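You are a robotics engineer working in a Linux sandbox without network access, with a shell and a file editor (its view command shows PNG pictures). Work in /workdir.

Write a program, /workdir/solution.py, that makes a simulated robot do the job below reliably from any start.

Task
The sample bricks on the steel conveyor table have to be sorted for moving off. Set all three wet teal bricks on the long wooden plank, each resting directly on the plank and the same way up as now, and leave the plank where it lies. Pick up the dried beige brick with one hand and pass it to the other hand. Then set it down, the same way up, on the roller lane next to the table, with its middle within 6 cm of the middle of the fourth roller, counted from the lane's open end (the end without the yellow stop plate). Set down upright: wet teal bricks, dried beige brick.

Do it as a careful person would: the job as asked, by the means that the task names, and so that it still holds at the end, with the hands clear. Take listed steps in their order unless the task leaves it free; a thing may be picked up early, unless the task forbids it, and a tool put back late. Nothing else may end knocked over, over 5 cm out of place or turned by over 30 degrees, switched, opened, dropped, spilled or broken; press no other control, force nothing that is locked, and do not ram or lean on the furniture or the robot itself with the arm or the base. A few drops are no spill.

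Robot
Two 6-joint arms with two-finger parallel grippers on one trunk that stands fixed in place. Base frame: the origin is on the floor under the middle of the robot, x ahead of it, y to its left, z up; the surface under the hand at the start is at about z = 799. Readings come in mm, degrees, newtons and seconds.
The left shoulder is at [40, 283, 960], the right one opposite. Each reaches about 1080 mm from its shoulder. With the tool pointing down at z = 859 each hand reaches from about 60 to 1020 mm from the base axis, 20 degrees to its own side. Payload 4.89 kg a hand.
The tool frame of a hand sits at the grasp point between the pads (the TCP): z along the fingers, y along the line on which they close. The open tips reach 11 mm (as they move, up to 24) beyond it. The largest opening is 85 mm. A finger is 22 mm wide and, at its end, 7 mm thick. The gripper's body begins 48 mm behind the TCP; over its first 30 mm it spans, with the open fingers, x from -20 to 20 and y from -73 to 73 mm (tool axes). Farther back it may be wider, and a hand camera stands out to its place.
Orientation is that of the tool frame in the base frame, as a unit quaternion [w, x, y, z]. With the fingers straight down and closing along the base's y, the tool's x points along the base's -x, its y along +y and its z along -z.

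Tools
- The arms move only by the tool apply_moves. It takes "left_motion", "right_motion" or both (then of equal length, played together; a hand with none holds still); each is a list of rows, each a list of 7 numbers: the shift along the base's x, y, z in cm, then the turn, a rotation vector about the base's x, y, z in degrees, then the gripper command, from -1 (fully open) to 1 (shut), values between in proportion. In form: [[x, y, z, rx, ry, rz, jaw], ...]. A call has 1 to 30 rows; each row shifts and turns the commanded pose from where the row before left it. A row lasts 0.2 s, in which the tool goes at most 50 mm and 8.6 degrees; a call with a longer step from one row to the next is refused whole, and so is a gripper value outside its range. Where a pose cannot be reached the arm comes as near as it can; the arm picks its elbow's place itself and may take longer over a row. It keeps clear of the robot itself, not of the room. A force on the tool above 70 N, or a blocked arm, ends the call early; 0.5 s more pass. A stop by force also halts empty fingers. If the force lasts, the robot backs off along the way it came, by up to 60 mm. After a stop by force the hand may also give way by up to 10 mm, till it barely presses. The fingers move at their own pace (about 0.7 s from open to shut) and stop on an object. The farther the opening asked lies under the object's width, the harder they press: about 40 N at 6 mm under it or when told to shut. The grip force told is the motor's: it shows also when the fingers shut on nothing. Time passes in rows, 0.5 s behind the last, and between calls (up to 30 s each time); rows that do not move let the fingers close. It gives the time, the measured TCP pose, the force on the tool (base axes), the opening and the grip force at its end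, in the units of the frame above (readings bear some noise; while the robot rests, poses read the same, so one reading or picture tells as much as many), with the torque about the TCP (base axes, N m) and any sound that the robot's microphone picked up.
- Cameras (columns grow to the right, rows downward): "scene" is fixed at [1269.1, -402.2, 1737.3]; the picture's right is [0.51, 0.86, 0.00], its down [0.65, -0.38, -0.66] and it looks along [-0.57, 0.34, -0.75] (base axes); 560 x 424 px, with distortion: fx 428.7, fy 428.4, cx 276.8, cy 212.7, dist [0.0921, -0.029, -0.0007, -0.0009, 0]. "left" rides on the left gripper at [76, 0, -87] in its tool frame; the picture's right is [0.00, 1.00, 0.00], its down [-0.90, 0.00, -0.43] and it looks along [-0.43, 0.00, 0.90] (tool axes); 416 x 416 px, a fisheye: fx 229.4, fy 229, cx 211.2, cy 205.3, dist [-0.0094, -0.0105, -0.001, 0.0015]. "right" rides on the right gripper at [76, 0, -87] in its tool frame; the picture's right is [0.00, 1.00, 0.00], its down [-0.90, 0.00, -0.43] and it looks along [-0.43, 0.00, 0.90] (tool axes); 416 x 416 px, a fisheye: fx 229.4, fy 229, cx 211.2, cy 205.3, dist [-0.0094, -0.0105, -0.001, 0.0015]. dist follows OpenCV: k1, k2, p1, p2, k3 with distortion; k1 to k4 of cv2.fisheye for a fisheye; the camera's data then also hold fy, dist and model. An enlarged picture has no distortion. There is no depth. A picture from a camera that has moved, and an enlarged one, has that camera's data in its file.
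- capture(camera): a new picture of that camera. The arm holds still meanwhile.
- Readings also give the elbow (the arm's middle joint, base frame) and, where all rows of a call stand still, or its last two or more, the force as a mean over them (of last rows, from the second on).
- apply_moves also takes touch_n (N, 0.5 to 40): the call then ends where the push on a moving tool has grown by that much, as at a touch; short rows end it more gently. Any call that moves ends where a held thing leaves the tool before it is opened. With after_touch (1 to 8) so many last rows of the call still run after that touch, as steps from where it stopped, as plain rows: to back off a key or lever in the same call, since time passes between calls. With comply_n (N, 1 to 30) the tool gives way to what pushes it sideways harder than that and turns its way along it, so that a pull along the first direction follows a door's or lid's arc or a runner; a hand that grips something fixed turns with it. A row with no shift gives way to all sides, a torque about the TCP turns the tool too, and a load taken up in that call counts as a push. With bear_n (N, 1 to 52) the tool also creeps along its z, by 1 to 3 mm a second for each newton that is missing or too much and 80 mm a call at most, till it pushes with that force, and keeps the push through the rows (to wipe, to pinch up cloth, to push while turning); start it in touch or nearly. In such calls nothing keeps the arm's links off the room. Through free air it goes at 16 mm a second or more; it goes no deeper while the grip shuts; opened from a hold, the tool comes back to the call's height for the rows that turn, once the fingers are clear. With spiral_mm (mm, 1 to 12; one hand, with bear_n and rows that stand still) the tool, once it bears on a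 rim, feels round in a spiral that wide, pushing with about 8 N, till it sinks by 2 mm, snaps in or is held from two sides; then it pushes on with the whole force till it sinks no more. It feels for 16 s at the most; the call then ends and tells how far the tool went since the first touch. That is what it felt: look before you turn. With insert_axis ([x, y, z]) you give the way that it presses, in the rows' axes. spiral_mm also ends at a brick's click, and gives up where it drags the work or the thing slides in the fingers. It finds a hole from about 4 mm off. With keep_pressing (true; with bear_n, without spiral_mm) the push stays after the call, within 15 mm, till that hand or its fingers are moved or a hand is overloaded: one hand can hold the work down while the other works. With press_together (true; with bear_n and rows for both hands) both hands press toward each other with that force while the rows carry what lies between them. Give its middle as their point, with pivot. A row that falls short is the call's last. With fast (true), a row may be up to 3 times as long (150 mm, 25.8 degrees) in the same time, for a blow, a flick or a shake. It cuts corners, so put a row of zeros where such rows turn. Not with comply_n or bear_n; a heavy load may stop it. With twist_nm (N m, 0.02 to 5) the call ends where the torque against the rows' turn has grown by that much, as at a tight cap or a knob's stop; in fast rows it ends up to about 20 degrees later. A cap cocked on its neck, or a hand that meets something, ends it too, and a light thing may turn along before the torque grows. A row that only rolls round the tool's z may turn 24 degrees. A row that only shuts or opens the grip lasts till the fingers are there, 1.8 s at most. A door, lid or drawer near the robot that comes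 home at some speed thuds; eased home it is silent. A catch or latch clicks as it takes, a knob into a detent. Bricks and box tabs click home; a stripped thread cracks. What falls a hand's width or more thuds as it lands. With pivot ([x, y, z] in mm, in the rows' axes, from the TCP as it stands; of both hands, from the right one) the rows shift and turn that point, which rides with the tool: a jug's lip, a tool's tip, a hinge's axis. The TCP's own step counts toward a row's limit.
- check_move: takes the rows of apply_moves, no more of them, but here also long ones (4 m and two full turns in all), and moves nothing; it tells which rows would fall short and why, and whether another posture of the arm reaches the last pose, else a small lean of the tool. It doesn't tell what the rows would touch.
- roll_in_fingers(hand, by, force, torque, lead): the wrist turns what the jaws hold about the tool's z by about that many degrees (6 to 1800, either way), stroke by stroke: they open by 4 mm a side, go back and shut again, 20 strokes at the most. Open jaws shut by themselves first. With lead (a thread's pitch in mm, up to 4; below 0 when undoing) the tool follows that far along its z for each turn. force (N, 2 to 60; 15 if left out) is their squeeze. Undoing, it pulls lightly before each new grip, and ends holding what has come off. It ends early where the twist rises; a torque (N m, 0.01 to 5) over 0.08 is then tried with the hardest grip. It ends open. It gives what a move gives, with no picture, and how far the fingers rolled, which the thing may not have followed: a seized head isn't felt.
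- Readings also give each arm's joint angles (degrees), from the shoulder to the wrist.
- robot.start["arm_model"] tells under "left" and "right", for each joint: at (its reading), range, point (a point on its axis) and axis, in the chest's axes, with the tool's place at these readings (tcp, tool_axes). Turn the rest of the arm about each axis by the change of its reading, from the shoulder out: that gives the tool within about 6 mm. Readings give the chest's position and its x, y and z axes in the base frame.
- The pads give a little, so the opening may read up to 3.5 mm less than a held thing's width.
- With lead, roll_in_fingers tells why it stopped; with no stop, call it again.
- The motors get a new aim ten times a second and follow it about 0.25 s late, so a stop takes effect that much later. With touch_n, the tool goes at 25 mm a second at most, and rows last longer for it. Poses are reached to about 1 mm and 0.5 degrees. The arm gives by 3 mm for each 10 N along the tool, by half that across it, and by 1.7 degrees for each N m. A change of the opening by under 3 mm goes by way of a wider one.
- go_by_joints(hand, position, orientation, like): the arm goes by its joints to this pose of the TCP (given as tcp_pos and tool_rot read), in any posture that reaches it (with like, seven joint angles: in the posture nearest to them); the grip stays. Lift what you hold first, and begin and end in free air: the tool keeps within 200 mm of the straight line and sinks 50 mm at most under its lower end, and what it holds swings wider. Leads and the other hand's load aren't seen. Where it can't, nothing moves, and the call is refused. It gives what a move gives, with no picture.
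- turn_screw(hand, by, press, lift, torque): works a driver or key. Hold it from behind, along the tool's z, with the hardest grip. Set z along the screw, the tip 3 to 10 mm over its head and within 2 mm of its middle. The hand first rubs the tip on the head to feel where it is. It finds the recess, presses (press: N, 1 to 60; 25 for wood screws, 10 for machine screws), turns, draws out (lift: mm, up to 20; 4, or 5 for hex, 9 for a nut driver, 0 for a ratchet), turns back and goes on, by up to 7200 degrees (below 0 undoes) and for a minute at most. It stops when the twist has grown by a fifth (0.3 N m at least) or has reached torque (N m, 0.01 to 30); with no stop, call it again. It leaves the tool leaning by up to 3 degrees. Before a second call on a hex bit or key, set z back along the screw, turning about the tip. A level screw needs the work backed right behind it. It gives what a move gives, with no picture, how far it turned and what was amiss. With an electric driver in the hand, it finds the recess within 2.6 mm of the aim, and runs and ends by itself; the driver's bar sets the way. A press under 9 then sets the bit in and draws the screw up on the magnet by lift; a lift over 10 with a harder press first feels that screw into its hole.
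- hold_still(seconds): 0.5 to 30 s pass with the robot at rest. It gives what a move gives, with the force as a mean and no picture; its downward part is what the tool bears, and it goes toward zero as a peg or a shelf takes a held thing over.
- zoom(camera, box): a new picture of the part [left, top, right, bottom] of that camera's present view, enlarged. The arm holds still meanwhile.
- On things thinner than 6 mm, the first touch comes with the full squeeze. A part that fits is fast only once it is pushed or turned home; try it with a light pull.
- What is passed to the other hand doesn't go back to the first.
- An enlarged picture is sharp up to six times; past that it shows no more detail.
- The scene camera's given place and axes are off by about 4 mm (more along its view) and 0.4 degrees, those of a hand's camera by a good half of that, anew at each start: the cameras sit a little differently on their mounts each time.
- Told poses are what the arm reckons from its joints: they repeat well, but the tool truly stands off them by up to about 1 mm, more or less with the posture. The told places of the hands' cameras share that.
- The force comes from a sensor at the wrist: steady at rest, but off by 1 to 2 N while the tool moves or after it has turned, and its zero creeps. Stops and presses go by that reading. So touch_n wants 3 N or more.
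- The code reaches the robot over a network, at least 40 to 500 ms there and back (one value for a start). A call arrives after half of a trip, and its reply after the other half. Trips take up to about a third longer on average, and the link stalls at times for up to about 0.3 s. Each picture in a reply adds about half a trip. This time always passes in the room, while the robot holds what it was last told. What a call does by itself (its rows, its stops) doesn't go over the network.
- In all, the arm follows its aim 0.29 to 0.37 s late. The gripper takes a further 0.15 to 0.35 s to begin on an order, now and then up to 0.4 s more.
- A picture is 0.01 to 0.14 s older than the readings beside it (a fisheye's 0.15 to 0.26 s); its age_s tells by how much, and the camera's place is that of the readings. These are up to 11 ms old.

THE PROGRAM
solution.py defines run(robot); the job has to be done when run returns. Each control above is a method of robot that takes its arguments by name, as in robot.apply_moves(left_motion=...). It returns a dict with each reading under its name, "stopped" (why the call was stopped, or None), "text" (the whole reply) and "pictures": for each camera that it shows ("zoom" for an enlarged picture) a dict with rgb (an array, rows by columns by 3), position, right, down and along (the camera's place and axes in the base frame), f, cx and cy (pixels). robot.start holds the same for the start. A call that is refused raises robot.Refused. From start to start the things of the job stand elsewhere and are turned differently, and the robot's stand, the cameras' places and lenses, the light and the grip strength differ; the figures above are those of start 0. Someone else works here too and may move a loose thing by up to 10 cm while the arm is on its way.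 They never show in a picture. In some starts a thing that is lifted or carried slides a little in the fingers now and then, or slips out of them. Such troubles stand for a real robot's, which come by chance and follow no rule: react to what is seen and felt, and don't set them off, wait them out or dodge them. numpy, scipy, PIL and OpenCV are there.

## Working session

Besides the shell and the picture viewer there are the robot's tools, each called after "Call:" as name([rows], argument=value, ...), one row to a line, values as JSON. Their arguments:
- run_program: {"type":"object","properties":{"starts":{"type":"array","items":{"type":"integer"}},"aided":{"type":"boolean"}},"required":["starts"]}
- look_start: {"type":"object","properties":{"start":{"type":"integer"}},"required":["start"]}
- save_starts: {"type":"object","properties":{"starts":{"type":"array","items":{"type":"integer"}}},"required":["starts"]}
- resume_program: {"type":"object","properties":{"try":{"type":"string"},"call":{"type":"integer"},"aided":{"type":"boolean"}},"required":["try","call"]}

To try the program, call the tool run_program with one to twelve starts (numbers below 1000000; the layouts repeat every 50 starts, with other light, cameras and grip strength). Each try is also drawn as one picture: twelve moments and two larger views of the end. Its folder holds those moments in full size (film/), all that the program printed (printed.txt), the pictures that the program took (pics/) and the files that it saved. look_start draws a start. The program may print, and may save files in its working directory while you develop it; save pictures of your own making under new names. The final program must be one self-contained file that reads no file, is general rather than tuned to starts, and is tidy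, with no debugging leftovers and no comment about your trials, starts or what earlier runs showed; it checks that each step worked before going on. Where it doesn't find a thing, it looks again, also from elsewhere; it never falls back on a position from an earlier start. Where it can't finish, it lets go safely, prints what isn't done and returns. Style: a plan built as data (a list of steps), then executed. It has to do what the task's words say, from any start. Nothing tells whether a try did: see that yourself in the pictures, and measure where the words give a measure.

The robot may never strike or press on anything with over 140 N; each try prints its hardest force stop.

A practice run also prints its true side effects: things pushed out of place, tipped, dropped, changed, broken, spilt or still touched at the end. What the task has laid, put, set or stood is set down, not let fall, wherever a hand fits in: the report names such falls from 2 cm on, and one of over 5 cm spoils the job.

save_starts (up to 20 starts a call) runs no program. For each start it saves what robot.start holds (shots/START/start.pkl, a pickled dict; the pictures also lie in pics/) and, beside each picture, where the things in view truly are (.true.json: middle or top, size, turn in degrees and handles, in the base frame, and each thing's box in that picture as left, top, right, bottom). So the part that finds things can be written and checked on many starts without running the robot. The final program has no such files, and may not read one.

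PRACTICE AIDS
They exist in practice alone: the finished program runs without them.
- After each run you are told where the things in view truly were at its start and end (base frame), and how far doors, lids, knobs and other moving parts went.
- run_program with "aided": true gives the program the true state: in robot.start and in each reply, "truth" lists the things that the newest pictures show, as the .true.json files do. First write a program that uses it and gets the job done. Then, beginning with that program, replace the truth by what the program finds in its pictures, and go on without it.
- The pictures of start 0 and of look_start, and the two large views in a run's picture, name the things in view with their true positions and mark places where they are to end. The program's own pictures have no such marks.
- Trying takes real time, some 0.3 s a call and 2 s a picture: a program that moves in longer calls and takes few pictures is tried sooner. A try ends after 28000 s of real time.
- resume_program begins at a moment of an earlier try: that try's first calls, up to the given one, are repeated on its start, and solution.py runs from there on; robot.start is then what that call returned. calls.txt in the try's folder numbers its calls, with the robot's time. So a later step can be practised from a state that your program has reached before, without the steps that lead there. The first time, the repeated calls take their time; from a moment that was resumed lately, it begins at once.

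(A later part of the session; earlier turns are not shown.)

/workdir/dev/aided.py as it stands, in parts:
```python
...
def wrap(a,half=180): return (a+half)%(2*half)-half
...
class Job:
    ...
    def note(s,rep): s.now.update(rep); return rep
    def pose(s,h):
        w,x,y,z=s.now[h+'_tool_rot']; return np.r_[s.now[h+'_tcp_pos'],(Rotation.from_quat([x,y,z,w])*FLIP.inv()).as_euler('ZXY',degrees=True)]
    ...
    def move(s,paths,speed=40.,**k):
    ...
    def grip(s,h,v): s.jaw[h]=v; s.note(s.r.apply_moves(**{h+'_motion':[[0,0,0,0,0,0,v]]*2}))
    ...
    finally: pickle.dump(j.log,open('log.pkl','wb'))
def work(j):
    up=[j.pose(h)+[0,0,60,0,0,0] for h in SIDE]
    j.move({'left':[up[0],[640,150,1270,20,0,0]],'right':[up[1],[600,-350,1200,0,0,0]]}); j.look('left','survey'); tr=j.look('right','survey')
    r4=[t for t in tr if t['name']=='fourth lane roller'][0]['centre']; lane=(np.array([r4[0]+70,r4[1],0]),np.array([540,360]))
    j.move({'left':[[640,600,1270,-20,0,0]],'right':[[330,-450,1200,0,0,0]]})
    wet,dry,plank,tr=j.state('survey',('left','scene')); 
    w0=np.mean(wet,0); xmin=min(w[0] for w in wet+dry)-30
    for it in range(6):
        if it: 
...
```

```bash
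cd /workdir; for d in $(ls -d runs/* | tail -2); do echo $d; ls $d; grep -v -e '^    state' -e gripped $d/printed.txt | cut -c1-210; done
```

```text
runs/005_start1
calls.txt
film
film.png
log.pkl
pics
printed.txt
solution.py
    survey [('wet', [535.0, 350.0, 860.0], 0.0, 0), ('woo', [795.0, 300.0, 811.0], 0.0, 0), ('wet', [535.0, -10.0, 860.0], 0.0, 0), ('wet', [549.0, 188.0, 860.0], -20.0, 0), ('dri', [598.0, 611.0, 856.0], 117.0
carry [[549.0, 188.0, -20.0], [793.0280149004354, 113.82821420604171, -55.0]] 0 False
STOP stopped in row 5 (left hand): the force on the tool passed its limit at 70 N (the readings are from after the stop); the commanded pose is now the measured one
19 lifted l [547.7 189.4 905.6 -20.   -0.    0.2] F [-2.1, 1.6, -5.6] My 0.13 w 76.0 g 19.7 stopped in row 5 (left hand): the force on the tool passed its limit at 70 N (the readings
    in hand [ -0.9   0.3 -45.6] tilt 0 [800.0, 920.0]
19 carried l [547.7 189.4 905.6 -20.   -0.    0.2] F [-2.1, 1.6, -5.6] My 0.13 w 76.0 g 19.7 stopped in row 5 (left hand): the force on the tool passed its limit at 70 N (the readings
    in hand [ -0.9   0.3 -45.6] tilt 0 [800.0, 920.0]
carry [[535.0, 350.0, 0.0], [793.0280149004354, 323.8282142060417, -55.0]] 0 False
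STOP stopped in row 5 (left hand): the force on the tool passed its limit at 70 N (the readings are from after the stop); the commanded pose is now the measured one
38 lifted l [532.2 351.2 906.   -0.1  -0.2   0.6] F [-0.4, 1.2, -7.5] My -0.20 w 76.0 g 19.6 stopped in row 5 (left hand): the force on the tool passed its limit at 70 N (the readings
    in hand [ -0.2  -0.2 -46. ] tilt 0 [800.0, 920.0]
38 carried l [532.2 351.2 906.   -0.1  -0.2   0.6] F [-0.4, 1.2, -7.5] My -0.20 w 76.0 g 19.6 stopped in row 5 (left hand): the force on the tool passed its limit at 70 N (the readings
    in hand [ -0.2  -0.2 -46. ] tilt 0 [800.0, 920.0]
carry [[547.0, 190.0, -20.0], [793.0280149004354, 113.82821420604171, -55.0]] 0 False
STOP stopped in row 5 (left hand): the force on the tool passed its limit at 70 N (the readings are from after the stop); the commanded pose is now the measured one
57 lifted l [545.3 191.8 904.2 -20.4  -0.    0.7] F [1.6, 1.6, -7.8] My -0.09 w 76.0 g 19.9 stopped in row 5 (left hand): the force on the tool passed its limit at 70 N (the readings
    in hand [ -0.4   0.1 -44.2] tilt 0 [800.0, 920.0]
57 carried l [545.3 191.8 904.2 -20.4  -0.    0.7] F [1.6, 1.6, -7.8] My -0.09 w 76.0 g 19.9 stopped in row 5 (left hand): the force on the tool passed its limit at 70 N (the readings
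    in hand [ -0.4   0.1 -44.2] tilt 0 [800.0, 920.0]
carry [[532.0, 351.0, 0.0], [793.0280149004354, 323.8282142060417, -55.0]] 0 False
STOP stopped in row 6 (left hand): the force on the tool passed its limit at 70 N (the readings are from after the stop); the commanded pose is now the measured one
77 lifted l [530.1 351.6 920.2  -0.2   0.3   0.5] F [0.6, -1.6, -6.6] My 0.11 w 76.0 g 19.3 stopped in row 6 (left hand): the force on the tool passed its limit at 70 N (the readings
    in hand [ -2.1   0.4 -60.2] tilt 0 [800.0, 920.0]
77 carried l [530.1 351.6 920.2  -0.2   0.3   0.5] F [0.6, -1.6, -6.6] My 0.11 w 76.0 g 19.3 stopped in row 6 (left hand): the force on the tool passed its limit at 70 N (the readings
    in hand [ -2.1   0.4 -60.2] tilt 0 [800.0, 920.0]
carry [[528.0, 352.0, 0.0], [793.0280149004354, 323.8282142060417, -55.0]] 0 False
STOP stopped in row 6 (left hand): the force on the tool passed its limit at 70 N (the readings are from after the stop); the commanded pose is now the measured one
96 lifted l [526.  353.4 910.3   0.1  -0.1   0.2] F [-1.5, 0.1, -6.3] My 0.15 w 76.0 g 19.7 stopped in row 6 (left hand): the force on the tool passed its limit at 70 N (the readings
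    in hand [ -2.    0.6 -50.3] tilt 0 [800.0, 920.0]
96 carried l [526.  353.4 910.3   0.1  -0.1   0.2] F [-1.5, 0.1, -6.3] My 0.15 w 76.0 g 19.7 stopped in row 6 (left hand): the force on the tool passed its limit at 70 N (the readings
    in hand [ -2.    0.6 -50.3] tilt 0 [800.0, 920.0]
carry [[524.0, 354.0, 0.0], [793.0280149004354, 323.8282142060417, -55.0]] 0 False
115 lifted l [522.9 354.8 928.    0.1   0.3   0.6] F [0.1, 1.1, -35.6] My 0.07 w 76.0 g 20.1 
    in hand [ -2.9   0.2 -68. ] tilt 0 [800.0, 920.0]
STOP stopped in row 6 (left hand): the held thing left the tool; the commanded pose is now the measured one
116 carried l [576.6 348.3 949.1 -10.7   0.1  -1. ] F [-1.2, 0.3, 1.8] My -0.11 w 49.2 g 2.2 stopped in row 6 (left hand): the held thing left the tool; the commanded pose is now the 
    in hand [-28.   -0.5 -89.1] tilt 0 [800.0, 920.0]
Traceback (most recent call last):
  File "solution.py", line 169, in run
    try: work(j)
         ~~~~^^^
  File "solution.py", line 188, in work
    if j.carry('left',plan_carry('left',dry[0],DRY,[(0,spot)],[(w,WET) for w in wet]+[lane],xmin),DRY,TABLE): break
       ~~~~~~~^^^^^^^^^^^^^^^^^^^^^^^^^^^^^^^^^^^^^^^^^^^^^^^^^^^^^^^^^^^^^^^^^^^^^^^^^^^^^^^^^^^^^^^^^^^^^^
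  File "solution.py", line 153, in carry
    _,route,lean,high=plan; print('carry',route.tolist(),lean,high)
    ^^^^^^^^^^^^^^^^^
TypeError: cannot unpack non-iterable NoneType object
runs/005_start9
calls.txt
film
film.png
log.pkl
pics
printed.txt
solution.py
    survey [('wet', [721.0, 218.0, 860.0], -178.0, 0), ('woo', [988.0, 300.0, 811.0], 0.0, 0), ('wet', [728.0, -10.0, 860.0], 0.0, 0), ('wet', [693.0, 92.0, 860.0], 177.0, 0), ('dri', [763.0, 596.0, 856.0], 159
carry [[721.0, 218.0, 2.0], [961.0147737193763, 214.4089653438087, -30.0]] 12 False
24 lifted l [722.1 217.9 930.7   2.2  -0.2 -11.8] F [-1.8, -1.3, -30.4] My 0.07 w 75.9 g 23.1 
    in hand [ -4.1  -0.7 -70.7] tilt 0 [800.0, 920.0]
STOP stopped in row 5 (left hand): the held thing left the tool; the commanded pose is now the measured one
26 carried l [764.6 214.7 955.1  -3.4   0.2 -13.1] F [-1.2, -0.2, 0.1] My -0.11 w 35.3 g 1.9 stopped in row 5 (left hand): the held thing left the tool; the commanded pose is now the 
    in hand [-29.7   0.5 -95.1] tilt 0 [800.0, 920.0]
carry [[735.0, 217.0, 0.0], [961.0147737193763, 214.4089653438087, -30.0]] 12 False
50 lifted l [734.9 216.5 930.5   0.    0.1 -11.6] F [-2.2, 1.8, -32.5] My 0.05 w 75.9 g 22.6 
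    in hand [ -1.9  -0.5 -70.5] tilt 0 [800.0, 920.0]
STOP stopped in row 5 (left hand): the held thing left the tool; the commanded pose is now the measured one
52 carried l [769.6 215.4 950.3  -4.3   0.  -13. ] F [0.4, -0.2, -1.4] My -0.01 w 66.0 g 0.0 stopped in row 5 (left hand): the held thing left the tool; the commanded pose is now the 
    in hand [-25.6  -1.3 -90.3] tilt 0 [800.0, 920.0]
carry [[744.0, 216.0, -1.0], [961.0147737193763, 214.4089653438087, -30.0]] 12 False
75 lifted l [745.2 214.9 928.9  -1.1  -0.3 -11.8] F [-0.6, -1.1, -32.8] My 0.05 w 75.9 g 22.5 
    in hand [ -4.2   0.  -68.9] tilt 0 [800.0, 920.0]
STOP stopped in row 4 (left hand): the held thing left the tool; the commanded pose is now the measured one
77 carried l [771.1 214.6 951.8  -4.4  -0.5 -13.2] F [-0.2, -0.5, -0.5] My -0.03 w 42.9 g 2.3 stopped in row 4 (left hand): the held thing left the tool; the commanded pose is now the 
    in hand [-24.1  -1.5 -91.8] tilt 0 [800.0, 920.0]
carry [[747.0, 215.0, -2.0], [961.0147737193763, 214.4089653438087, -30.0]] 12 False
100 lifted l [747.8 214.5 930.5  -2.2   0.1 -11.8] F [4.0, 0.1, -45.2] My -0.03 w 75.6 g 21.7 
    in hand [ -2.8  -0.6 -70.5] tilt 0 [800.0, 920.0]
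STOP stopped in row 4 (left hand): the held thing left the tool; the commanded pose is now the measured one
102 carried l [774.2 211.8 954.3  -5.7  -0.  -13.3] F [-0.9, 0.0, 0.7] My -0.05 w 33.3 g 1.9 stopped in row 4 (left hand): the held thing left the tool; the commanded pose is now the 
    in hand [-21.3   0.1 -94.3] tilt 0 [800.0, 920.0]
carry [[753.0, 214.0, -3.0], [961.0147737193763, 214.4089653438087, -30.0]] 12 False
STOP stopped in row 6 (left hand): the force on the tool passed its limit at 70 N (the readings are from after the stop); the commanded pose is now the measured one
128 lifted l [753.  214.5 917.2  -2.9   0.2 -11.4] F [0.1, 0.3, -3.5] My 0.09 w 75.9 g 21.9 stopped in row 6 (left hand): the force on the tool passed its limit at 70 N (the readings
    in hand [ -2.   -0.6 -57.2] tilt 0 [800.0, 920.0]
128 carried l [753.  214.5 917.2  -2.9   0.2 -11.4] F [0.1, 0.3, -3.5] My 0.09 w 75.9 g 21.9 stopped in row 6 (left hand): the force on the tool passed its limit at 70 N (the readings
    in hand [ -2.   -0.6 -57.2] tilt 0 [800.0, 920.0]
carry [[751.0, 214.0, -3.0], [961.0147737193763, 214.4089653438087, -30.0]] 12 False
STOP stopped in row 5 (left hand): the force on the tool passed its limit at 70 N (the readings are from after the stop); the commanded pose is now the measured one
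154 lifted l [751.2 214.3 905.8  -2.9  -0.1 -11.6] F [1.2, -0.5, -5.1] My 0.12 w 75.9 g 23.2 stopped in row 5 (left hand): the force on the tool passed its limit at 70 N (the readings
    in hand [ -2.2  -0.4 -45.8] tilt 0 [800.0, 920.0]
154 carried l [751.2 214.3 905.8  -2.9  -0.1 -11.6] F [1.2, -0.5, -5.1] My 0.12 w 75.9 g 23.2 stopped in row 5 (left hand): the force on the tool passed its limit at 70 N (the readings
    in hand [ -2.2  -0.4 -45.8] tilt 0 [800.0, 920.0]
Traceback (most recent call last):
  File "solution.py", line 169, in run
    try: work(j)
         ~~~~^^^
  File "solution.py", line 188, in work
    if j.carry('left',plan_carry('left',dry[0],DRY,[(0,spot)],[(w,WET) for w in wet]+[lane],xmin),DRY,TABLE): break
       ~~~~~~~^^^^^^^^^^^^^^^^^^^^^^^^^^^^^^^^^^^^^^^^^^^^^^^^^^^^^^^^^^^^^^^^^^^^^^^^^^^^^^^^^^^^^^^^^^^^^^
  File "solution.py", line 153, in carry
    _,route,lean,high=plan; print('carry',route.tolist(),lean,high)
    ^^^^^^^^^^^^^^^^^
TypeError: cannot unpack non-iterable NoneType object
```

```bash
cd /workdir; cat > solution.py <<'E'
def run(robot):
    out=[]
    for n in (2,3,10):
        r=robot.apply_moves(left_motion=[[0,0,0,0,0,0,1]]*n,right_motion=[[0,0,0,0,0,0,1]]*n); out.append((r['left_grasp_force'],r['right_grasp_force'],r['left_grip_width']))
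    print('GRIP',out)
E
```

```text
(no output)
```

Call:
run_program(starts=[0,1,2,3,4,5,6,9], aided=true)

```text
start 0: the program ran to its end; ended at 7 s after 3 calls; force stops 0; side effects: none; picture: runs/006_start0/film.png
truly, at the start (base frame, mm): wet brick middle [581.0, 338.0, 860.0], turned -167.0 degrees; wooden plank middle [889.0, 250.0, 811.0], turned 0.0 degrees; wet brick middle [630.0, -90.0, 860.0], turned -177.0 degrees; wet brick middle [537.0, 87.0, 860.0], turned -27.0 degrees; dried brick middle [528.0, 605.0, 856.0], turned 77.0 degrees; roller lane top [520.0, -380.0, 800.0], turned -90.0 degrees; fourth lane roller middle [557.0, -380.0, 780.0], turned to 0.0 degrees (shut 0.0, open 360.0); fifth lane roller middle [601.0, -380.0, 780.0], turned to 0.0 degrees (shut 0.0, open 360.0); third lane roller middle [513.0, -380.0, 780.0], turned to 0.0 degrees (shut 0.0, open 360.0); sixth lane roller middle [645.0, -380.0, 780.0], turned to 0.0 degrees (shut 0.0, open 360.0); second lane roller middle [469.0, -380.0, 780.0], turned to 0.0 degrees (shut 0.0, open 360.0); seventh lane roller middle [689.0, -380.0, 780.0], turned to 0.0 degrees (shut 0.0, open 360.0); first lane roller middle [425.0, -380.0, 780.0], turned to 0.0 degrees (shut 0.0, open 360.0); eighth lane roller middle [733.0, -380.0, 780.0], turned to 0.0 degrees (shut 0.0, open 360.0); ninth lane roller middle [777.0, -380.0, 780.0], turned to 0.0 degrees (shut 0.0, open 360.0); tenth lane roller middle [821.0, -380.0, 780.0], turned to 0.0 degrees (shut 0.0, open 360.0)
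truly, at the end (base frame, mm): wet brick middle [581.0, 338.0, 860.0], turned -167.0 degrees; wooden plank middle [889.0, 250.0, 811.0], turned 0.0 degrees; wet brick middle [630.0, -90.0, 860.0], turned -177.0 degrees; wet brick middle [537.0, 87.0, 860.0], turned -27.0 degrees; dried brick middle [528.0, 605.0, 856.0], turned 77.0 degrees; roller lane top [520.0, -380.0, 800.0], turned -90.0 degrees; fourth lane roller middle [557.0, -380.0, 780.0], turned to 0.0 degrees (shut 0.0, open 360.0); fifth lane roller middle [601.0, -380.0, 780.0], turned to 0.0 degrees (shut 0.0, open 360.0); third lane roller middle [513.0, -380.0, 780.0], turned to 0.0 degrees (shut 0.0, open 360.0); sixth lane roller middle [645.0, -380.0, 780.0], turned to 0.0 degrees (shut 0.0, open 360.0); second lane roller middle [469.0, -380.0, 780.0], turned to 0.0 degrees (shut 0.0, open 360.0); seventh lane roller middle [689.0, -380.0, 780.0], turned to 0.0 degrees (shut 0.0, open 360.0); first lane roller middle [425.0, -380.0, 780.0], turned to 0.0 degrees (shut 0.0, open 360.0); eighth lane roller middle [733.0, -380.0, 780.0], turned to 0.0 degrees (shut 0.0, open 360.0); ninth lane roller middle [777.0, -380.0, 780.0], turned to 0.0 degrees (shut 0.0, open 360.0); tenth lane roller middle [821.0, -380.0, 780.0], turned to 0.0 degrees (shut 0.0, open 360.0)
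truly, parts that move: fourth lane roller turns from 0 (shut) to 360 (open) degrees: 0 at the start, 0 to 0 on the way, 0 at the end; fifth lane roller turns from 0 (shut) to 360 (open) degrees: 0 at the start, 0 to 0 on the way, 0 at the end; third lane roller turns from 0 (shut) to 360 (open) degrees: 0 at the start, 0 to 0 on the way, 0 at the end; sixth lane roller turns from 0 (shut) to 360 (open) degrees: 0 at the start, 0 to 0 on the way, 0 at the end; second lane roller turns from 0 (shut) to 360 (open) degrees: 0 at the start, 0 to 0 on the way, 0 at the end; seventh lane roller turns from 0 (shut) to 360 (open) degrees: 0 at the start, 0 to 0 on the way, 0 at the end; first lane roller turns from 0 (shut) to 360 (open) degrees: 0 at the start, 0 to 0 on the way, 0 at the end; eighth lane roller turns from 0 (shut) to 360 (open) degrees: 0 at the start, 0 to 0 on the way, 0 at the end
GRIP [(32.0, 30.2, 0.0), (32.3, 30.1, 0.0), (31.9, 30.2, 0.0)]

start 1: the program ran to its end; ended at 6 s after 3 calls; force stops 0; side effects: none; picture: runs/006_start1/film.png
truly, at the start (base frame, mm): wet brick middle [535.0, 350.0, 860.0], turned 0.0 degrees; wooden plank middle [795.0, 300.0, 811.0], turned 0.0 degrees; wet brick middle [535.0, -10.0, 860.0], turned 0.0 degrees; wet brick middle [549.0, 188.0, 860.0], turned -20.0 degrees; dried brick middle [598.0, 611.0, 856.0], turned 117.0 degrees; roller lane top [570.0, -330.0, 800.0], turned -90.0 degrees; second lane roller middle [519.0, -330.0, 780.0], turned to 0.0 degrees (shut 0.0, open 360.0); first lane roller middle [475.0, -330.0, 780.0], turned to 0.0 degrees (shut 0.0, open 360.0); third lane roller middle [563.0, -330.0, 780.0], turned to 0.0 degrees (shut 0.0, open 360.0);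 fourth lane roller middle [607.0, -330.0, 780.0], turned to 0.0 degrees (shut 0.0, open 360.0); fifth lane roller middle [651.0, -330.0, 780.0], turned to 0.0 degrees (shut 0.0, open 360.0); sixth lane roller middle [695.0, -330.0, 780.0], turned to 0.0 degrees (shut 0.0, open 360.0); seventh lane roller middle [739.0, -330.0, 780.0], turned to 0.0 degrees (shut 0.0, open 360.0)
truly, at the end (base frame, mm): wet brick middle [535.0, 350.0, 860.0], turned 0.0 degrees; wooden plank middle [795.0, 300.0, 811.0], turned 0.0 degrees; wet brick middle [535.0, -10.0, 860.0], turned 0.0 degrees; wet brick middle [549.0, 188.0, 860.0], turned -20.0 degrees; dried brick middle [598.0, 611.0, 856.0], turned 117.0 degrees; roller lane top [570.0, -330.0, 800.0], turned -90.0 degrees; second lane roller middle [519.0, -330.0, 780.0], turned to 0.0 degrees (shut 0.0, open 360.0); first lane roller middle [475.0, -330.0, 780.0], turned to 0.0 degrees (shut 0.0, open 360.0); third lane roller middle [563.0, -330.0, 780.0], turned to 0.0 degrees (shut 0.0, open 360.0); fourth lane roller middle [607.0, -330.0, 780.0], turned to 0.0 degrees (shut 0.0, open 360.0); fifth lane roller middle [651.0, -330.0, 780.0], turned to 0.0 degrees (shut 0.0, open 360.0); sixth lane roller middle [695.0, -330.0, 780.0], turned to 0.0 degrees (shut 0.0, open 360.0); seventh lane roller middle [739.0, -330.0, 780.0], turned to 0.0 degrees (shut 0.0, open 360.0)
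truly, parts that move: second lane roller turns from 0 (shut) to 360 (open) degrees: 0 at the start, 0 to 0 on the way, 0 at the end; first lane roller turns from 0 (shut) to 360 (open) degrees: 0 at the start, 0 to 0 on the way, 0 at the end; third lane roller turns from 0 (shut) to 360 (open) degrees: 0 at the start, 0 to 0 on the way, 0 at the end; fourth lane roller turns from 0 (shut) to 360 (open) degrees: 0 at the start, 0 to 0 on the way, 0 at the end; fifth lane roller turns from 0 (shut) to 360 (open) degrees: 0 at the start, 0 to 0 on the way, 0 at the end; sixth lane roller turns from 0 (shut) to 360 (open) degrees: 0 at the start, 0 to 0 on the way, 0 at the end; seventh lane roller turns from 0 (shut) to 360 (open) degrees: 0 at the start, 0 to 0 on the way, 0 at the end
GRIP [(14.2, 15.8, 0.0), (14.9, 15.5, 0.0), (14.9, 16.1, 0.0)]

start 2: the program ran to its end; ended at 7 s after 3 calls; force stops 0; side effects: none; picture: runs/006_start2/film.png
truly, at the start (base frame, mm): wet brick middle [587.0, 424.0, 860.0], turned 0.0 degrees; wooden plank middle [830.0, 425.0, 811.0], turned 0.0 degrees; wet brick middle [672.0, -43.0, 860.0], turned 19.0 degrees; wet brick middle [589.0, 255.0, 860.0], turned -16.0 degrees; dried brick middle [624.0, 696.0, 856.0], turned -104.0 degrees; roller lane top [570.0, -330.0, 800.0], turned -90.0 degrees; second lane roller middle [519.0, -330.0, 780.0], turned to 0.0 degrees (shut 0.0, open 360.0); first lane roller middle [475.0, -330.0, 780.0], turned to 0.0 degrees (shut 0.0, open 360.0); third lane roller middle [563.0, -330.0, 780.0], turned to 0.0 degrees (shut 0.0, open 360.0); fourth lane roller middle [607.0, -330.0, 780.0], turned to 0.0 degrees (shut 0.0, open 360.0); fifth lane roller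 middle [651.0, -330.0, 780.0], turned to 0.0 degrees (shut 0.0, open 360.0); sixth lane roller middle [695.0, -330.0, 780.0], turned to 0.0 degrees (shut 0.0, open 360.0); seventh lane roller middle [739.0, -330.0, 780.0], turned to 0.0 degrees (shut 0.0, open 360.0); eighth lane roller middle [783.0, -330.0, 780.0], turned to 0.0 degrees (shut 0.0, open 360.0)
truly, at the end (base frame, mm): wet brick middle [587.0, 424.0, 860.0], turned 0.0 degrees; wooden plank middle [830.0, 425.0, 811.0], turned 0.0 degrees; wet brick middle [672.0, -43.0, 860.0], turned 19.0 degrees; wet brick middle [589.0, 255.0, 860.0], turned -16.0 degrees; dried brick middle [624.0, 696.0, 856.0], turned -104.0 degrees; roller lane top [570.0, -330.0, 800.0], turned -90.0 degrees; second lane roller middle [519.0, -330.0, 780.0], turned to 0.0 degrees (shut 0.0, open 360.0); first lane roller middle [475.0, -330.0, 780.0], turned to 0.0 degrees (shut 0.0, open 360.0); third lane roller middle [563.0, -330.0, 780.0], turned to 0.0 degrees (shut 0.0, open 360.0); fourth lane roller middle [607.0, -330.0, 780.0], turned to 0.0 degrees (shut 0.0, open 360.0); fifth lane roller middle [651.0, -330.0, 780.0], turned to 0.0 degrees (shut 0.0, open 360.0); sixth lane roller middle [695.0, -330.0, 780.0], turned to 0.0 degrees (shut 0.0, open 360.0); seventh lane roller middle [739.0, -330.0, 780.0], turned to 0.0 degrees (shut 0.0, open 360.0); eighth lane roller middle [783.0, -330.0, 780.0], turned to 0.0 degrees (shut 0.0, open 360.0)
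truly, parts that move: second lane roller turns from 0 (shut) to 360 (open) degrees: 0 at the start, 0 to 0 on the way, 0 at the end; first lane roller turns from 0 (shut) to 360 (open) degrees: 0 at the start, 0 to 0 on the way, 0 at the end; third lane roller turns from 0 (shut) to 360 (open) degrees: 0 at the start, 0 to 0 on the way, 0 at the end; fourth lane roller turns from 0 (shut) to 360 (open) degrees: 0 at the start, 0 to 0 on the way, 0 at the end; fifth lane roller turns from 0 (shut) to 360 (open) degrees: 0 at the start, 0 to 0 on the way, 0 at the end; sixth lane roller turns from 0 (shut) to 360 (open) degrees: 0 at the start, 0 to 0 on the way, 0 at the end; seventh lane roller turns from 0 (shut) to 360 (open) degrees: 0 at the start, 0 to 0 on the way, 0 at the end; eighth lane roller turns from 0 (shut) to 360 (open) degrees: 0 at the start, 0 to 0 on the way, 0 at the end
GRIP [(22.8, 20.9, 0.0), (22.8, 21.0, 0.0), (22.2, 21.3, 0.0)]

start 3: the program ran to its end; ended at 6 s after 3 calls; force stops 0; side effects: none; picture: runs/006_start3/film.png
truly, at the start (base frame, mm): wet brick middle [631.0, 475.0, 860.0], turned 29.0 degrees; wooden plank middle [903.0, 379.0, 811.0], turned 180.0 degrees; wet brick middle [696.0, -64.0, 860.0], turned -10.0 degrees; wet brick middle [683.0, 216.0, 860.0], turned 79.0 degrees; dried brick middle [648.0, 738.0, 856.0], turned 113.0 degrees; roller lane top [620.0, -330.0, 800.0], turned -90.0 degrees; first lane roller middle [525.0, -330.0, 780.0], turned to 0.0 degrees (shut 0.0, open 360.0); second lane roller middle [569.0, -330.0, 780.0], turned to 0.0 degrees (shut 0.0, open 360.0); third lane roller middle [613.0, -330.0, 780.0], turned to 0.0 degrees (shut 0.0, open 360.0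); fourth lane roller middle [657.0, -330.0, 780.0], turned to 0.0 degrees (shut 0.0, open 360.0); fifth lane roller middle [701.0, -330.0, 780.0], turned to 0.0 degrees (shut 0.0, open 360.0); sixth lane roller middle [745.0, -330.0, 780.0], turned to 0.0 degrees (shut 0.0, open 360.0); seventh lane roller middle [789.0, -330.0, 780.0], turned to 0.0 degrees (shut 0.0, open 360.0)
truly, at the end (base frame, mm): wet brick middle [631.0, 475.0, 860.0], turned 29.0 degrees; wooden plank middle [903.0, 379.0, 811.0], turned 180.0 degrees; wet brick middle [696.0, -64.0, 860.0], turned -10.0 degrees; wet brick middle [683.0, 216.0, 860.0], turned 79.0 degrees; dried brick middle [648.0, 738.0, 856.0], turned 113.0 degrees; roller lane top [620.0, -330.0, 800.0], turned -90.0 degrees; first lane roller middle [525.0, -330.0, 780.0], turned to 0.0 degrees (shut 0.0, open 360.0); second lane roller middle [569.0, -330.0, 780.0], turned to 0.0 degrees (shut 0.0, open 360.0); third lane roller middle [613.0, -330.0, 780.0], turned to 0.0 degrees (shut 0.0, open 360.0); fourth lane roller middle [657.0, -330.0, 780.0], turned to 0.0 degrees (shut 0.0, open 360.0); fifth lane roller middle [701.0, -330.0, 780.0], turned to 0.0 degrees (shut 0.0, open 360.0); sixth lane roller middle [745.0, -330.0, 780.0], turned to 0.0 degrees (shut 0.0, open 360.0); seventh lane roller middle [789.0, -330.0, 780.0], turned to 0.0 degrees (shut 0.0, open 360.0)
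truly, parts that move: first lane roller turns from 0 (shut) to 360 (open) degrees: 0 at the start, 0 to 0 on the way, 0 at the end; second lane roller turns from 0 (shut) to 360 (open) degrees: 0 at the start, 0 to 0 on the way, 0 at the end; third lane roller turns from 0 (shut) to 360 (open) degrees: 0 at the start, 0 to 0 on the way, 0 at the end; fourth lane roller turns from 0 (shut) to 360 (open) degrees: 0 at the start, 0 to 0 on the way, 0 at the end; fifth lane roller turns from 0 (shut) to 360 (open) degrees: 0 at the start, 0 to 0 on the way, 0 at the end; sixth lane roller turns from 0 (shut) to 360 (open) degrees: 0 at the start, 0 to 0 on the way, 0 at the end; seventh lane roller turns from 0 (shut) to 360 (open) degrees: 0 at the start, 0 to 0 on the way, 0 at the end
GRIP [(15.0, 15.3, 0.0), (15.3, 15.6, 0.0), (14.7, 15.5, 0.0)]

start 4: the program ran to its end; ended at 7 s after 3 calls; force stops 0; side effects: none; picture: runs/006_start4/film.png
truly, at the start (base frame, mm): wet brick middle [574.0, 579.0, 860.0], turned -180.0 degrees; wooden plank middle [830.0, 438.0, 811.0], turned 0.0 degrees; wet brick middle [553.0, -41.0, 860.0], turned 110.0 degrees; wet brick middle [570.0, 308.0, 860.0], turned 0.0 degrees; dried brick middle [550.0, 763.0, 856.0], turned 161.0 degrees; roller lane top [570.0, -380.0, 800.0], turned -90.0 degrees; second lane roller middle [519.0, -380.0, 780.0], turned to 0.0 degrees (shut 0.0, open 360.0); third lane roller middle [563.0, -380.0, 780.0], turned to 0.0 degrees (shut 0.0, open 360.0); first lane roller middle [475.0, -380.0, 780.0], turned to 0.0 degrees (shut 0.0, open 360.0); fourth lane roller middle [607.0, -380.0, 780.0], turned to 0.0 degrees (shut 0.0, open 360.0); fifth lane roller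 middle [651.0, -380.0, 780.0], turned to 0.0 degrees (shut 0.0, open 360.0)
truly, at the end (base frame, mm): wet brick middle [574.0, 579.0, 860.0], turned -180.0 degrees; wooden plank middle [830.0, 438.0, 811.0], turned 0.0 degrees; wet brick middle [553.0, -41.0, 860.0], turned 110.0 degrees; wet brick middle [570.0, 308.0, 860.0], turned 0.0 degrees; dried brick middle [550.0, 763.0, 856.0], turned 161.0 degrees; roller lane top [570.0, -380.0, 800.0], turned -90.0 degrees; second lane roller middle [519.0, -380.0, 780.0], turned to 0.0 degrees (shut 0.0, open 360.0); third lane roller middle [563.0, -380.0, 780.0], turned to 0.0 degrees (shut 0.0, open 360.0); first lane roller middle [475.0, -380.0, 780.0], turned to 0.0 degrees (shut 0.0, open 360.0); fourth lane roller middle [607.0, -380.0, 780.0], turned to 0.0 degrees (shut 0.0, open 360.0); fifth lane roller middle [651.0, -380.0, 780.0], turned to 0.0 degrees (shut 0.0, open 360.0)
truly, parts that move: second lane roller turns from 0 (shut) to 360 (open) degrees: 0 at the start, 0 to 0 on the way, 0 at the end; third lane roller turns from 0 (shut) to 360 (open) degrees: 0 at the start, 0 to 0 on the way, 0 at the end; first lane roller turns from 0 (shut) to 360 (open) degrees: 0 at the start, 0 to 0 on the way, 0 at the end; fourth lane roller turns from 0 (shut) to 360 (open) degrees: 0 at the start, 0 to 0 on the way, 0 at the end; fifth lane roller turns from 0 (shut) to 360 (open) degrees: 0 at the start, 0 to 0 on the way, 0 at the end
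GRIP [(19.3, 19.1, 0.0), (19.1, 19.2, 0.0), (19.8, 20.1, 0.0)]

start 5: the program ran to its end; ended at 6 s after 3 calls; force stops 0; side effects: none; picture: runs/006_start5/film.png
truly, at the start (base frame, mm): wet brick middle [611.0, 358.0, 860.0], turned -23.0 degrees; wooden plank middle [955.0, 300.0, 811.0], turned 0.0 degrees; wet brick middle [730.0, -70.0, 860.0], turned -6.0 degrees; wet brick middle [634.0, 122.0, 860.0], turned 168.0 degrees; dried brick middle [678.0, 717.0, 856.0], turned 124.0 degrees; roller lane top [620.0, -330.0, 800.0], turned -90.0 degrees; second lane roller middle [569.0, -330.0, 780.0], turned to 0.0 degrees (shut 0.0, open 360.0); third lane roller middle [613.0, -330.0, 780.0], turned to 0.0 degrees (shut 0.0, open 360.0); first lane roller middle [525.0, -330.0, 780.0], turned to 0.0 degrees (shut 0.0, open 360.0); fourth lane roller middle [657.0, -330.0, 780.0], turned to 0.0 degrees (shut 0.0, open 360.0); fifth lane roller middle [701.0, -330.0, 780.0], turned to 0.0 degrees (shut 0.0, open 360.0); sixth lane roller middle [745.0, -330.0, 780.0], turned to 0.0 degrees (shut 0.0, open 360.0); seventh lane roller middle [789.0, -330.0, 780.0], turned to 0.0 degrees (shut 0.0, open 360.0); eighth lane roller middle [833.0, -330.0, 780.0], turned to 0.0 degrees (shut 0.0, open 360.0)
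truly, at the end (base frame, mm): wet brick middle [611.0, 358.0, 860.0], turned -23.0 degrees; wooden plank middle [955.0, 300.0, 811.0], turned 0.0 degrees; wet brick middle [730.0, -70.0, 860.0], turned -6.0 degrees; wet brick middle [634.0, 122.0, 860.0], turned 168.0 degrees; dried brick middle [678.0, 717.0, 856.0], turned 124.0 degrees; roller lane top [620.0, -330.0, 800.0], turned -90.0 degrees; second lane roller middle [569.0, -330.0, 780.0], turned to 0.0 degrees (shut 0.0, open 360.0); third lane roller middle [613.0, -330.0, 780.0], turned to 0.0 degrees (shut 0.0, open 360.0); first lane roller middle [525.0, -330.0, 780.0], turned to 0.0 degrees (shut 0.0, open 360.0); fourth lane roller middle [657.0, -330.0, 780.0], turned to 0.0 degrees (shut 0.0, open 360.0); fifth lane roller middle [701.0, -330.0, 780.0], turned to 0.0 degrees (shut 0.0, open 360.0); sixth lane roller middle [745.0, -330.0, 780.0], turned to 0.0 degrees (shut 0.0, open 360.0); seventh lane roller middle [789.0, -330.0, 780.0], turned to 0.0 degrees (shut 0.0, open 360.0); eighth lane roller middle [833.0, -330.0, 780.0], turned to 0.0 degrees (shut 0.0, open 360.0)
truly, parts that move: second lane roller turns from 0 (shut) to 360 (open) degrees: 0 at the start, 0 to 0 on the way, 0 at the end; third lane roller turns from 0 (shut) to 360 (open) degrees: 0 at the start, 0 to 0 on the way, 0 at the end; first lane roller turns from 0 (shut) to 360 (open) degrees: 0 at the start, 0 to 0 on the way, 0 at the end; fourth lane roller turns from 0 (shut) to 360 (open) degrees: 0 at the start, 0 to 0 on the way, 0 at the end; fifth lane roller turns from 0 (shut) to 360 (open) degrees: 0 at the start, 0 to 0 on the way, 0 at the end; sixth lane roller turns from 0 (shut) to 360 (open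) degrees: 0 at the start, 0 to 0 on the way, 0 at the end; seventh lane roller turns from 0 (shut) to 360 (open) degrees: 0 at the start, 0 to 0 on the way, 0 at the end; eighth lane roller turns from 0 (shut) to 360 (open) degrees: 0 at the start, 0 to 0 on the way, 0 at the end
GRIP [(20.1, 21.2, 0.0), (20.4, 21.1, 0.0), (20.2, 20.8, 0.0)]

start 6: the program ran to its end; ended at 6 s after 3 calls; force stops 0; side effects: none; picture: runs/006_start6/film.png
truly, at the start (base frame, mm): wet brick middle [577.0, 571.0, 860.0], turned -24.0 degrees; wooden plank middle [820.0, 493.0, 811.0], turned 180.0 degrees; wet brick middle [572.0, 107.0, 860.0], turned -160.0 degrees; wet brick middle [565.0, 268.0, 860.0], turned 176.0 degrees; dried brick middle [637.0, 899.0, 856.0], turned 101.0 degrees; roller lane top [570.0, -330.0, 800.0], turned -90.0 degrees; second lane roller middle [519.0, -330.0, 780.0], turned to 0.0 degrees (shut 0.0, open 360.0); third lane roller middle [563.0, -330.0, 780.0], turned to 0.0 degrees (shut 0.0, open 360.0); first lane roller middle [475.0, -330.0, 780.0], turned to 0.0 degrees (shut 0.0, open 360.0); fourth lane roller middle [607.0, -330.0, 780.0], turned to 0.0 degrees (shut 0.0, open 360.0); fifth lane roller middle [651.0, -330.0, 780.0], turned to 0.0 degrees (shut 0.0, open 360.0); sixth lane roller middle [695.0, -330.0, 780.0], turned to 0.0 degrees (shut 0.0, open 360.0); seventh lane roller middle [739.0, -330.0, 780.0], turned to 0.0 degrees (shut 0.0, open 360.0); eighth lane roller middle [783.0, -330.0, 780.0], turned to 0.0 degrees (shut 0.0, open 360.0); ninth lane roller middle [827.0, -330.0, 780.0], turned to 0.0 degrees (shut 0.0, open 360.0)
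truly, at the end (base frame, mm): wet brick middle [577.0, 571.0, 860.0], turned -24.0 degrees; wooden plank middle [820.0, 493.0, 811.0], turned 180.0 degrees; wet brick middle [572.0, 107.0, 860.0], turned -160.0 degrees; wet brick middle [565.0, 268.0, 860.0], turned 176.0 degrees; dried brick middle [637.0, 899.0, 856.0], turned 101.0 degrees; roller lane top [570.0, -330.0, 800.0], turned -90.0 degrees; second lane roller middle [519.0, -330.0, 780.0], turned to 0.0 degrees (shut 0.0, open 360.0); third lane roller middle [563.0, -330.0, 780.0], turned to 0.0 degrees (shut 0.0, open 360.0); first lane roller middle [475.0, -330.0, 780.0], turned to 0.0 degrees (shut 0.0, open 360.0); fourth lane roller middle [607.0, -330.0, 780.0], turned to 0.0 degrees (shut 0.0, open 360.0); fifth lane roller middle [651.0, -330.0, 780.0], turned to 0.0 degrees (shut 0.0, open 360.0); sixth lane roller middle [695.0, -330.0, 780.0], turned to 0.0 degrees (shut 0.0, open 360.0); seventh lane roller middle [739.0, -330.0, 780.0], turned to 0.0 degrees (shut 0.0, open 360.0); eighth lane roller middle [783.0, -330.0, 780.0], turned to 0.0 degrees (shut 0.0, open 360.0); ninth lane roller middle [827.0, -330.0, 780.0], turned to 0.0 degrees (shut 0.0, open 360.0)
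truly, parts that move: second lane roller turns from 0 (shut) to 360 (open) degrees: 0 at the start, 0 to 0 on the way, 0 at the end; third lane roller turns from 0 (shut) to 360 (open) degrees: 0 at the start, 0 to 0 on the way, 0 at the end; first lane roller turns from 0 (shut) to 360 (open) degrees: 0 at the start, 0 to 0 on the way, 0 at the end; fourth lane roller turns from 0 (shut) to 360 (open) degrees: 0 at the start, 0 to 0 on the way, 0 at the end; fifth lane roller turns from 0 (shut) to 360 (open) degrees: 0 at the start, 0 to 0 on the way, 0 at the end; sixth lane roller turns from 0 (shut) to 360 (open) degrees: 0 at the start, 0 to 0 on the way, 0 at the end; seventh lane roller turns from 0 (shut) to 360 (open) degrees: 0 at the start, 0 to 0 on the way, 0 at the end; eighth lane roller turns from 0 (shut) to 360 (open) degrees: 0 at the start, 0 to 0 on the way, 0 at the end
GRIP [(21.5, 20.1, 0.0), (21.7, 20.3, 0.0), (21.7, 19.9, 0.0)]

start 9: the program ran to its end; ended at 7 s after 3 calls; force stops 0; side effects: none; picture: runs/006_start9/film.png
truly, at the start (base frame, mm): wet brick middle [721.0, 218.0, 860.0], turned -178.0 degrees; wooden plank middle [988.0, 300.0, 811.0], turned 0.0 degrees; wet brick middle [728.0, -10.0, 860.0], turned 0.0 degrees; wet brick middle [693.0, 92.0, 860.0], turned 177.0 degrees; dried brick middle [763.0, 596.0, 856.0], turned 159.0 degrees; roller lane top [620.0, -330.0, 800.0], turned -90.0 degrees; fourth lane roller middle [657.0, -330.0, 780.0], turned to 0.0 degrees (shut 0.0, open 360.0); third lane roller middle [613.0, -330.0, 780.0], turned to 0.0 degrees (shut 0.0, open 360.0); fifth lane roller middle [701.0, -330.0, 780.0], turned to 0.0 degrees (shut 0.0, open 360.0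); second lane roller middle [569.0, -330.0, 780.0], turned to 0.0 degrees (shut 0.0, open 360.0); sixth lane roller middle [745.0, -330.0, 780.0], turned to 0.0 degrees (shut 0.0, open 360.0); first lane roller middle [525.0, -330.0, 780.0], turned to 0.0 degrees (shut 0.0, open 360.0); seventh lane roller middle [789.0, -330.0, 780.0], turned to 0.0 degrees (shut 0.0, open 360.0); eighth lane roller middle [833.0, -330.0, 780.0], turned to 0.0 degrees (shut 0.0, open 360.0); ninth lane roller middle [877.0, -330.0, 780.0], turned to 0.0 degrees (shut 0.0, open 360.0); tenth lane roller middle [921.0, -330.0, 780.0], turned to 0.0 degrees (shut 0.0, open 360.0)
truly, at the end (base frame, mm): wet brick middle [721.0, 218.0, 860.0], turned -178.0 degrees; wooden plank middle [988.0, 300.0, 811.0], turned 0.0 degrees; wet brick middle [728.0, -10.0, 860.0], turned 0.0 degrees; wet brick middle [693.0, 92.0, 860.0], turned 177.0 degrees; dried brick middle [763.0, 596.0, 856.0], turned 159.0 degrees; roller lane top [620.0, -330.0, 800.0], turned -90.0 degrees; fourth lane roller middle [657.0, -330.0, 780.0], turned to 0.0 degrees (shut 0.0, open 360.0); third lane roller middle [613.0, -330.0, 780.0], turned to 0.0 degrees (shut 0.0, open 360.0); fifth lane roller middle [701.0, -330.0, 780.0], turned to 0.0 degrees (shut 0.0, open 360.0); second lane roller middle [569.0, -330.0, 780.0], turned to 0.0 degrees (shut 0.0, open 360.0); sixth lane roller middle [745.0, -330.0, 780.0], turned to 0.0 degrees (shut 0.0, open 360.0); first lane roller middle [525.0, -330.0, 780.0], turned to 0.0 degrees (shut 0.0, open 360.0); seventh lane roller middle [789.0, -330.0, 780.0], turned to 0.0 degrees (shut 0.0, open 360.0); eighth lane roller middle [833.0, -330.0, 780.0], turned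 to 0.0 degrees (shut 0.0, open 360.0); ninth lane roller middle [877.0, -330.0, 780.0], turned to 0.0 degrees (shut 0.0, open 360.0); tenth lane roller middle [921.0, -330.0, 780.0], turned to 0.0 degrees (shut 0.0, open 360.0)
truly, parts that move: fourth lane roller turns from 0 (shut) to 360 (open) degrees: 0 at the start, 0 to 0 on the way, 0 at the end; third lane roller turns from 0 (shut) to 360 (open) degrees: 0 at the start, 0 to 0 on the way, 0 at the end; fifth lane roller turns from 0 (shut) to 360 (open) degrees: 0 at the start, 0 to 0 on the way, 0 at the end; second lane roller turns from 0 (shut) to 360 (open) degrees: 0 at the start, 0 to 0 on the way, 0 at the end; sixth lane roller turns from 0 (shut) to 360 (open) degrees: 0 at the start, 0 to 0 on the way, 0 at the end; first lane roller turns from 0 (shut) to 360 (open) degrees: 0 at the start, 0 to 0 on the way, 0 at the end; seventh lane roller turns from 0 (shut) to 360 (open) degrees: 0 at the start, 0 to 0 on the way, 0 at the end; eighth lane roller turns from 0 (shut) to 360 (open) degrees: 0 at the start, 0 to 0 on the way, 0 at the end
GRIP [(18.0, 18.5, 0.0), (18.3, 18.9, 0.0), (18.4, 18.8, 0.0)]
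```

```bash
cd /workdir; grep GRIP runs/006*/printed.txt
```

```text
runs/006_start0/printed.txt:GRIP [(32.0, 30.2, 0.0), (32.3, 30.1, 0.0), (31.9, 30.2, 0.0)]
runs/006_start1/printed.txt:GRIP [(14.2, 15.8, 0.0), (14.9, 15.5, 0.0), (14.9, 16.1, 0.0)]
runs/006_start2/printed.txt:GRIP [(22.8, 20.9, 0.0), (22.8, 21.0, 0.0), (22.2, 21.3, 0.0)]
runs/006_start3/printed.txt:GRIP [(15.0, 15.3, 0.0), (15.3, 15.6, 0.0), (14.7, 15.5, 0.0)]
runs/006_start4/printed.txt:GRIP [(19.3, 19.1, 0.0), (19.1, 19.2, 0.0), (19.8, 20.1, 0.0)]
runs/006_start5/printed.txt:GRIP [(20.1, 21.2, 0.0), (20.4, 21.1, 0.0), (20.2, 20.8, 0.0)]
runs/006_start6/printed.txt:GRIP [(21.5, 20.1, 0.0), (21.7, 20.3, 0.0), (21.7, 19.9, 0.0)]
runs/006_start9/printed.txt:GRIP [(18.0, 18.5, 0.0), (18.3, 18.9, 0.0), (18.4, 18.8, 0.0)]
```

```bash
cd /workdir; python3 - <<'E'
s=open('dev/aided.py').read()
s=s[:s.index('def work(j)')]+'''
def near(j,p):
    return min([t for t in j.now['truth'] if 'brick' in t['name']],key=lambda t:np.linalg.norm(np.array(t['centre'])-p[:3]))
def work(j):
    h='left'; j.move({h:[[535,350,1040,0,0,0]]}); j.note(j.r.capture(camera=h))
    for depth,lean,step,n in((22,0,2,14),(32,0,2,14),(18,28,2,14)):
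        t=near(j,j.pose(h)); c=t['centre']; g=np.array([c[0],c[1],c[2]+t['size'][2]/2-depth,wrap(t['yaw'],90),0,-lean])
        j.move({h:[g+[0,0,55,0,0,0]]}); j.move({h:[g]},speed=5,touch_n=7); j.grip(h,1); print('TEST',depth,lean,step,j.now[h+'_grasp_force'],j.now[h+'_grip_width'])
        for i in range(n):
            j.note(j.r.apply_moves(left_motion=[[0,0,step/20,0,0,0,1]]*2)); t=near(j,j.pose(h))
            print('  cmd',(i+1)*step,'tcp %.1f'%(j.pose(h)[2]-g[2]),'Fz',j.now[h+'_wrist_force'][2],'g',j.now[h+'_grasp_force'],'w',j.now[h+'_grip_width'],'brick',t['centre'][2]-c[2],t['tilt'],(j.now['stopped'] or '')[30:80])
            if j.now['stopped']: break
        j.note(j.r.hold_still(seconds=3)); t=near(j,j.pose(h)); print('  hold','tcp %.1f'%(j.pose(h)[2]-g[2]),j.now['left_mean force'],t['centre'][2]-c[2])
        j.move({h:[j.pose(h)-[0,0,t['centre'][2]-c[2]+1,0,0,0]]},speed=4); j.grip(h,-1); j.move({h:[g+[0,0,60,0,0,0]]})
'''
open('solution.py','w').write(s)
E
```

```text
(no output)
```

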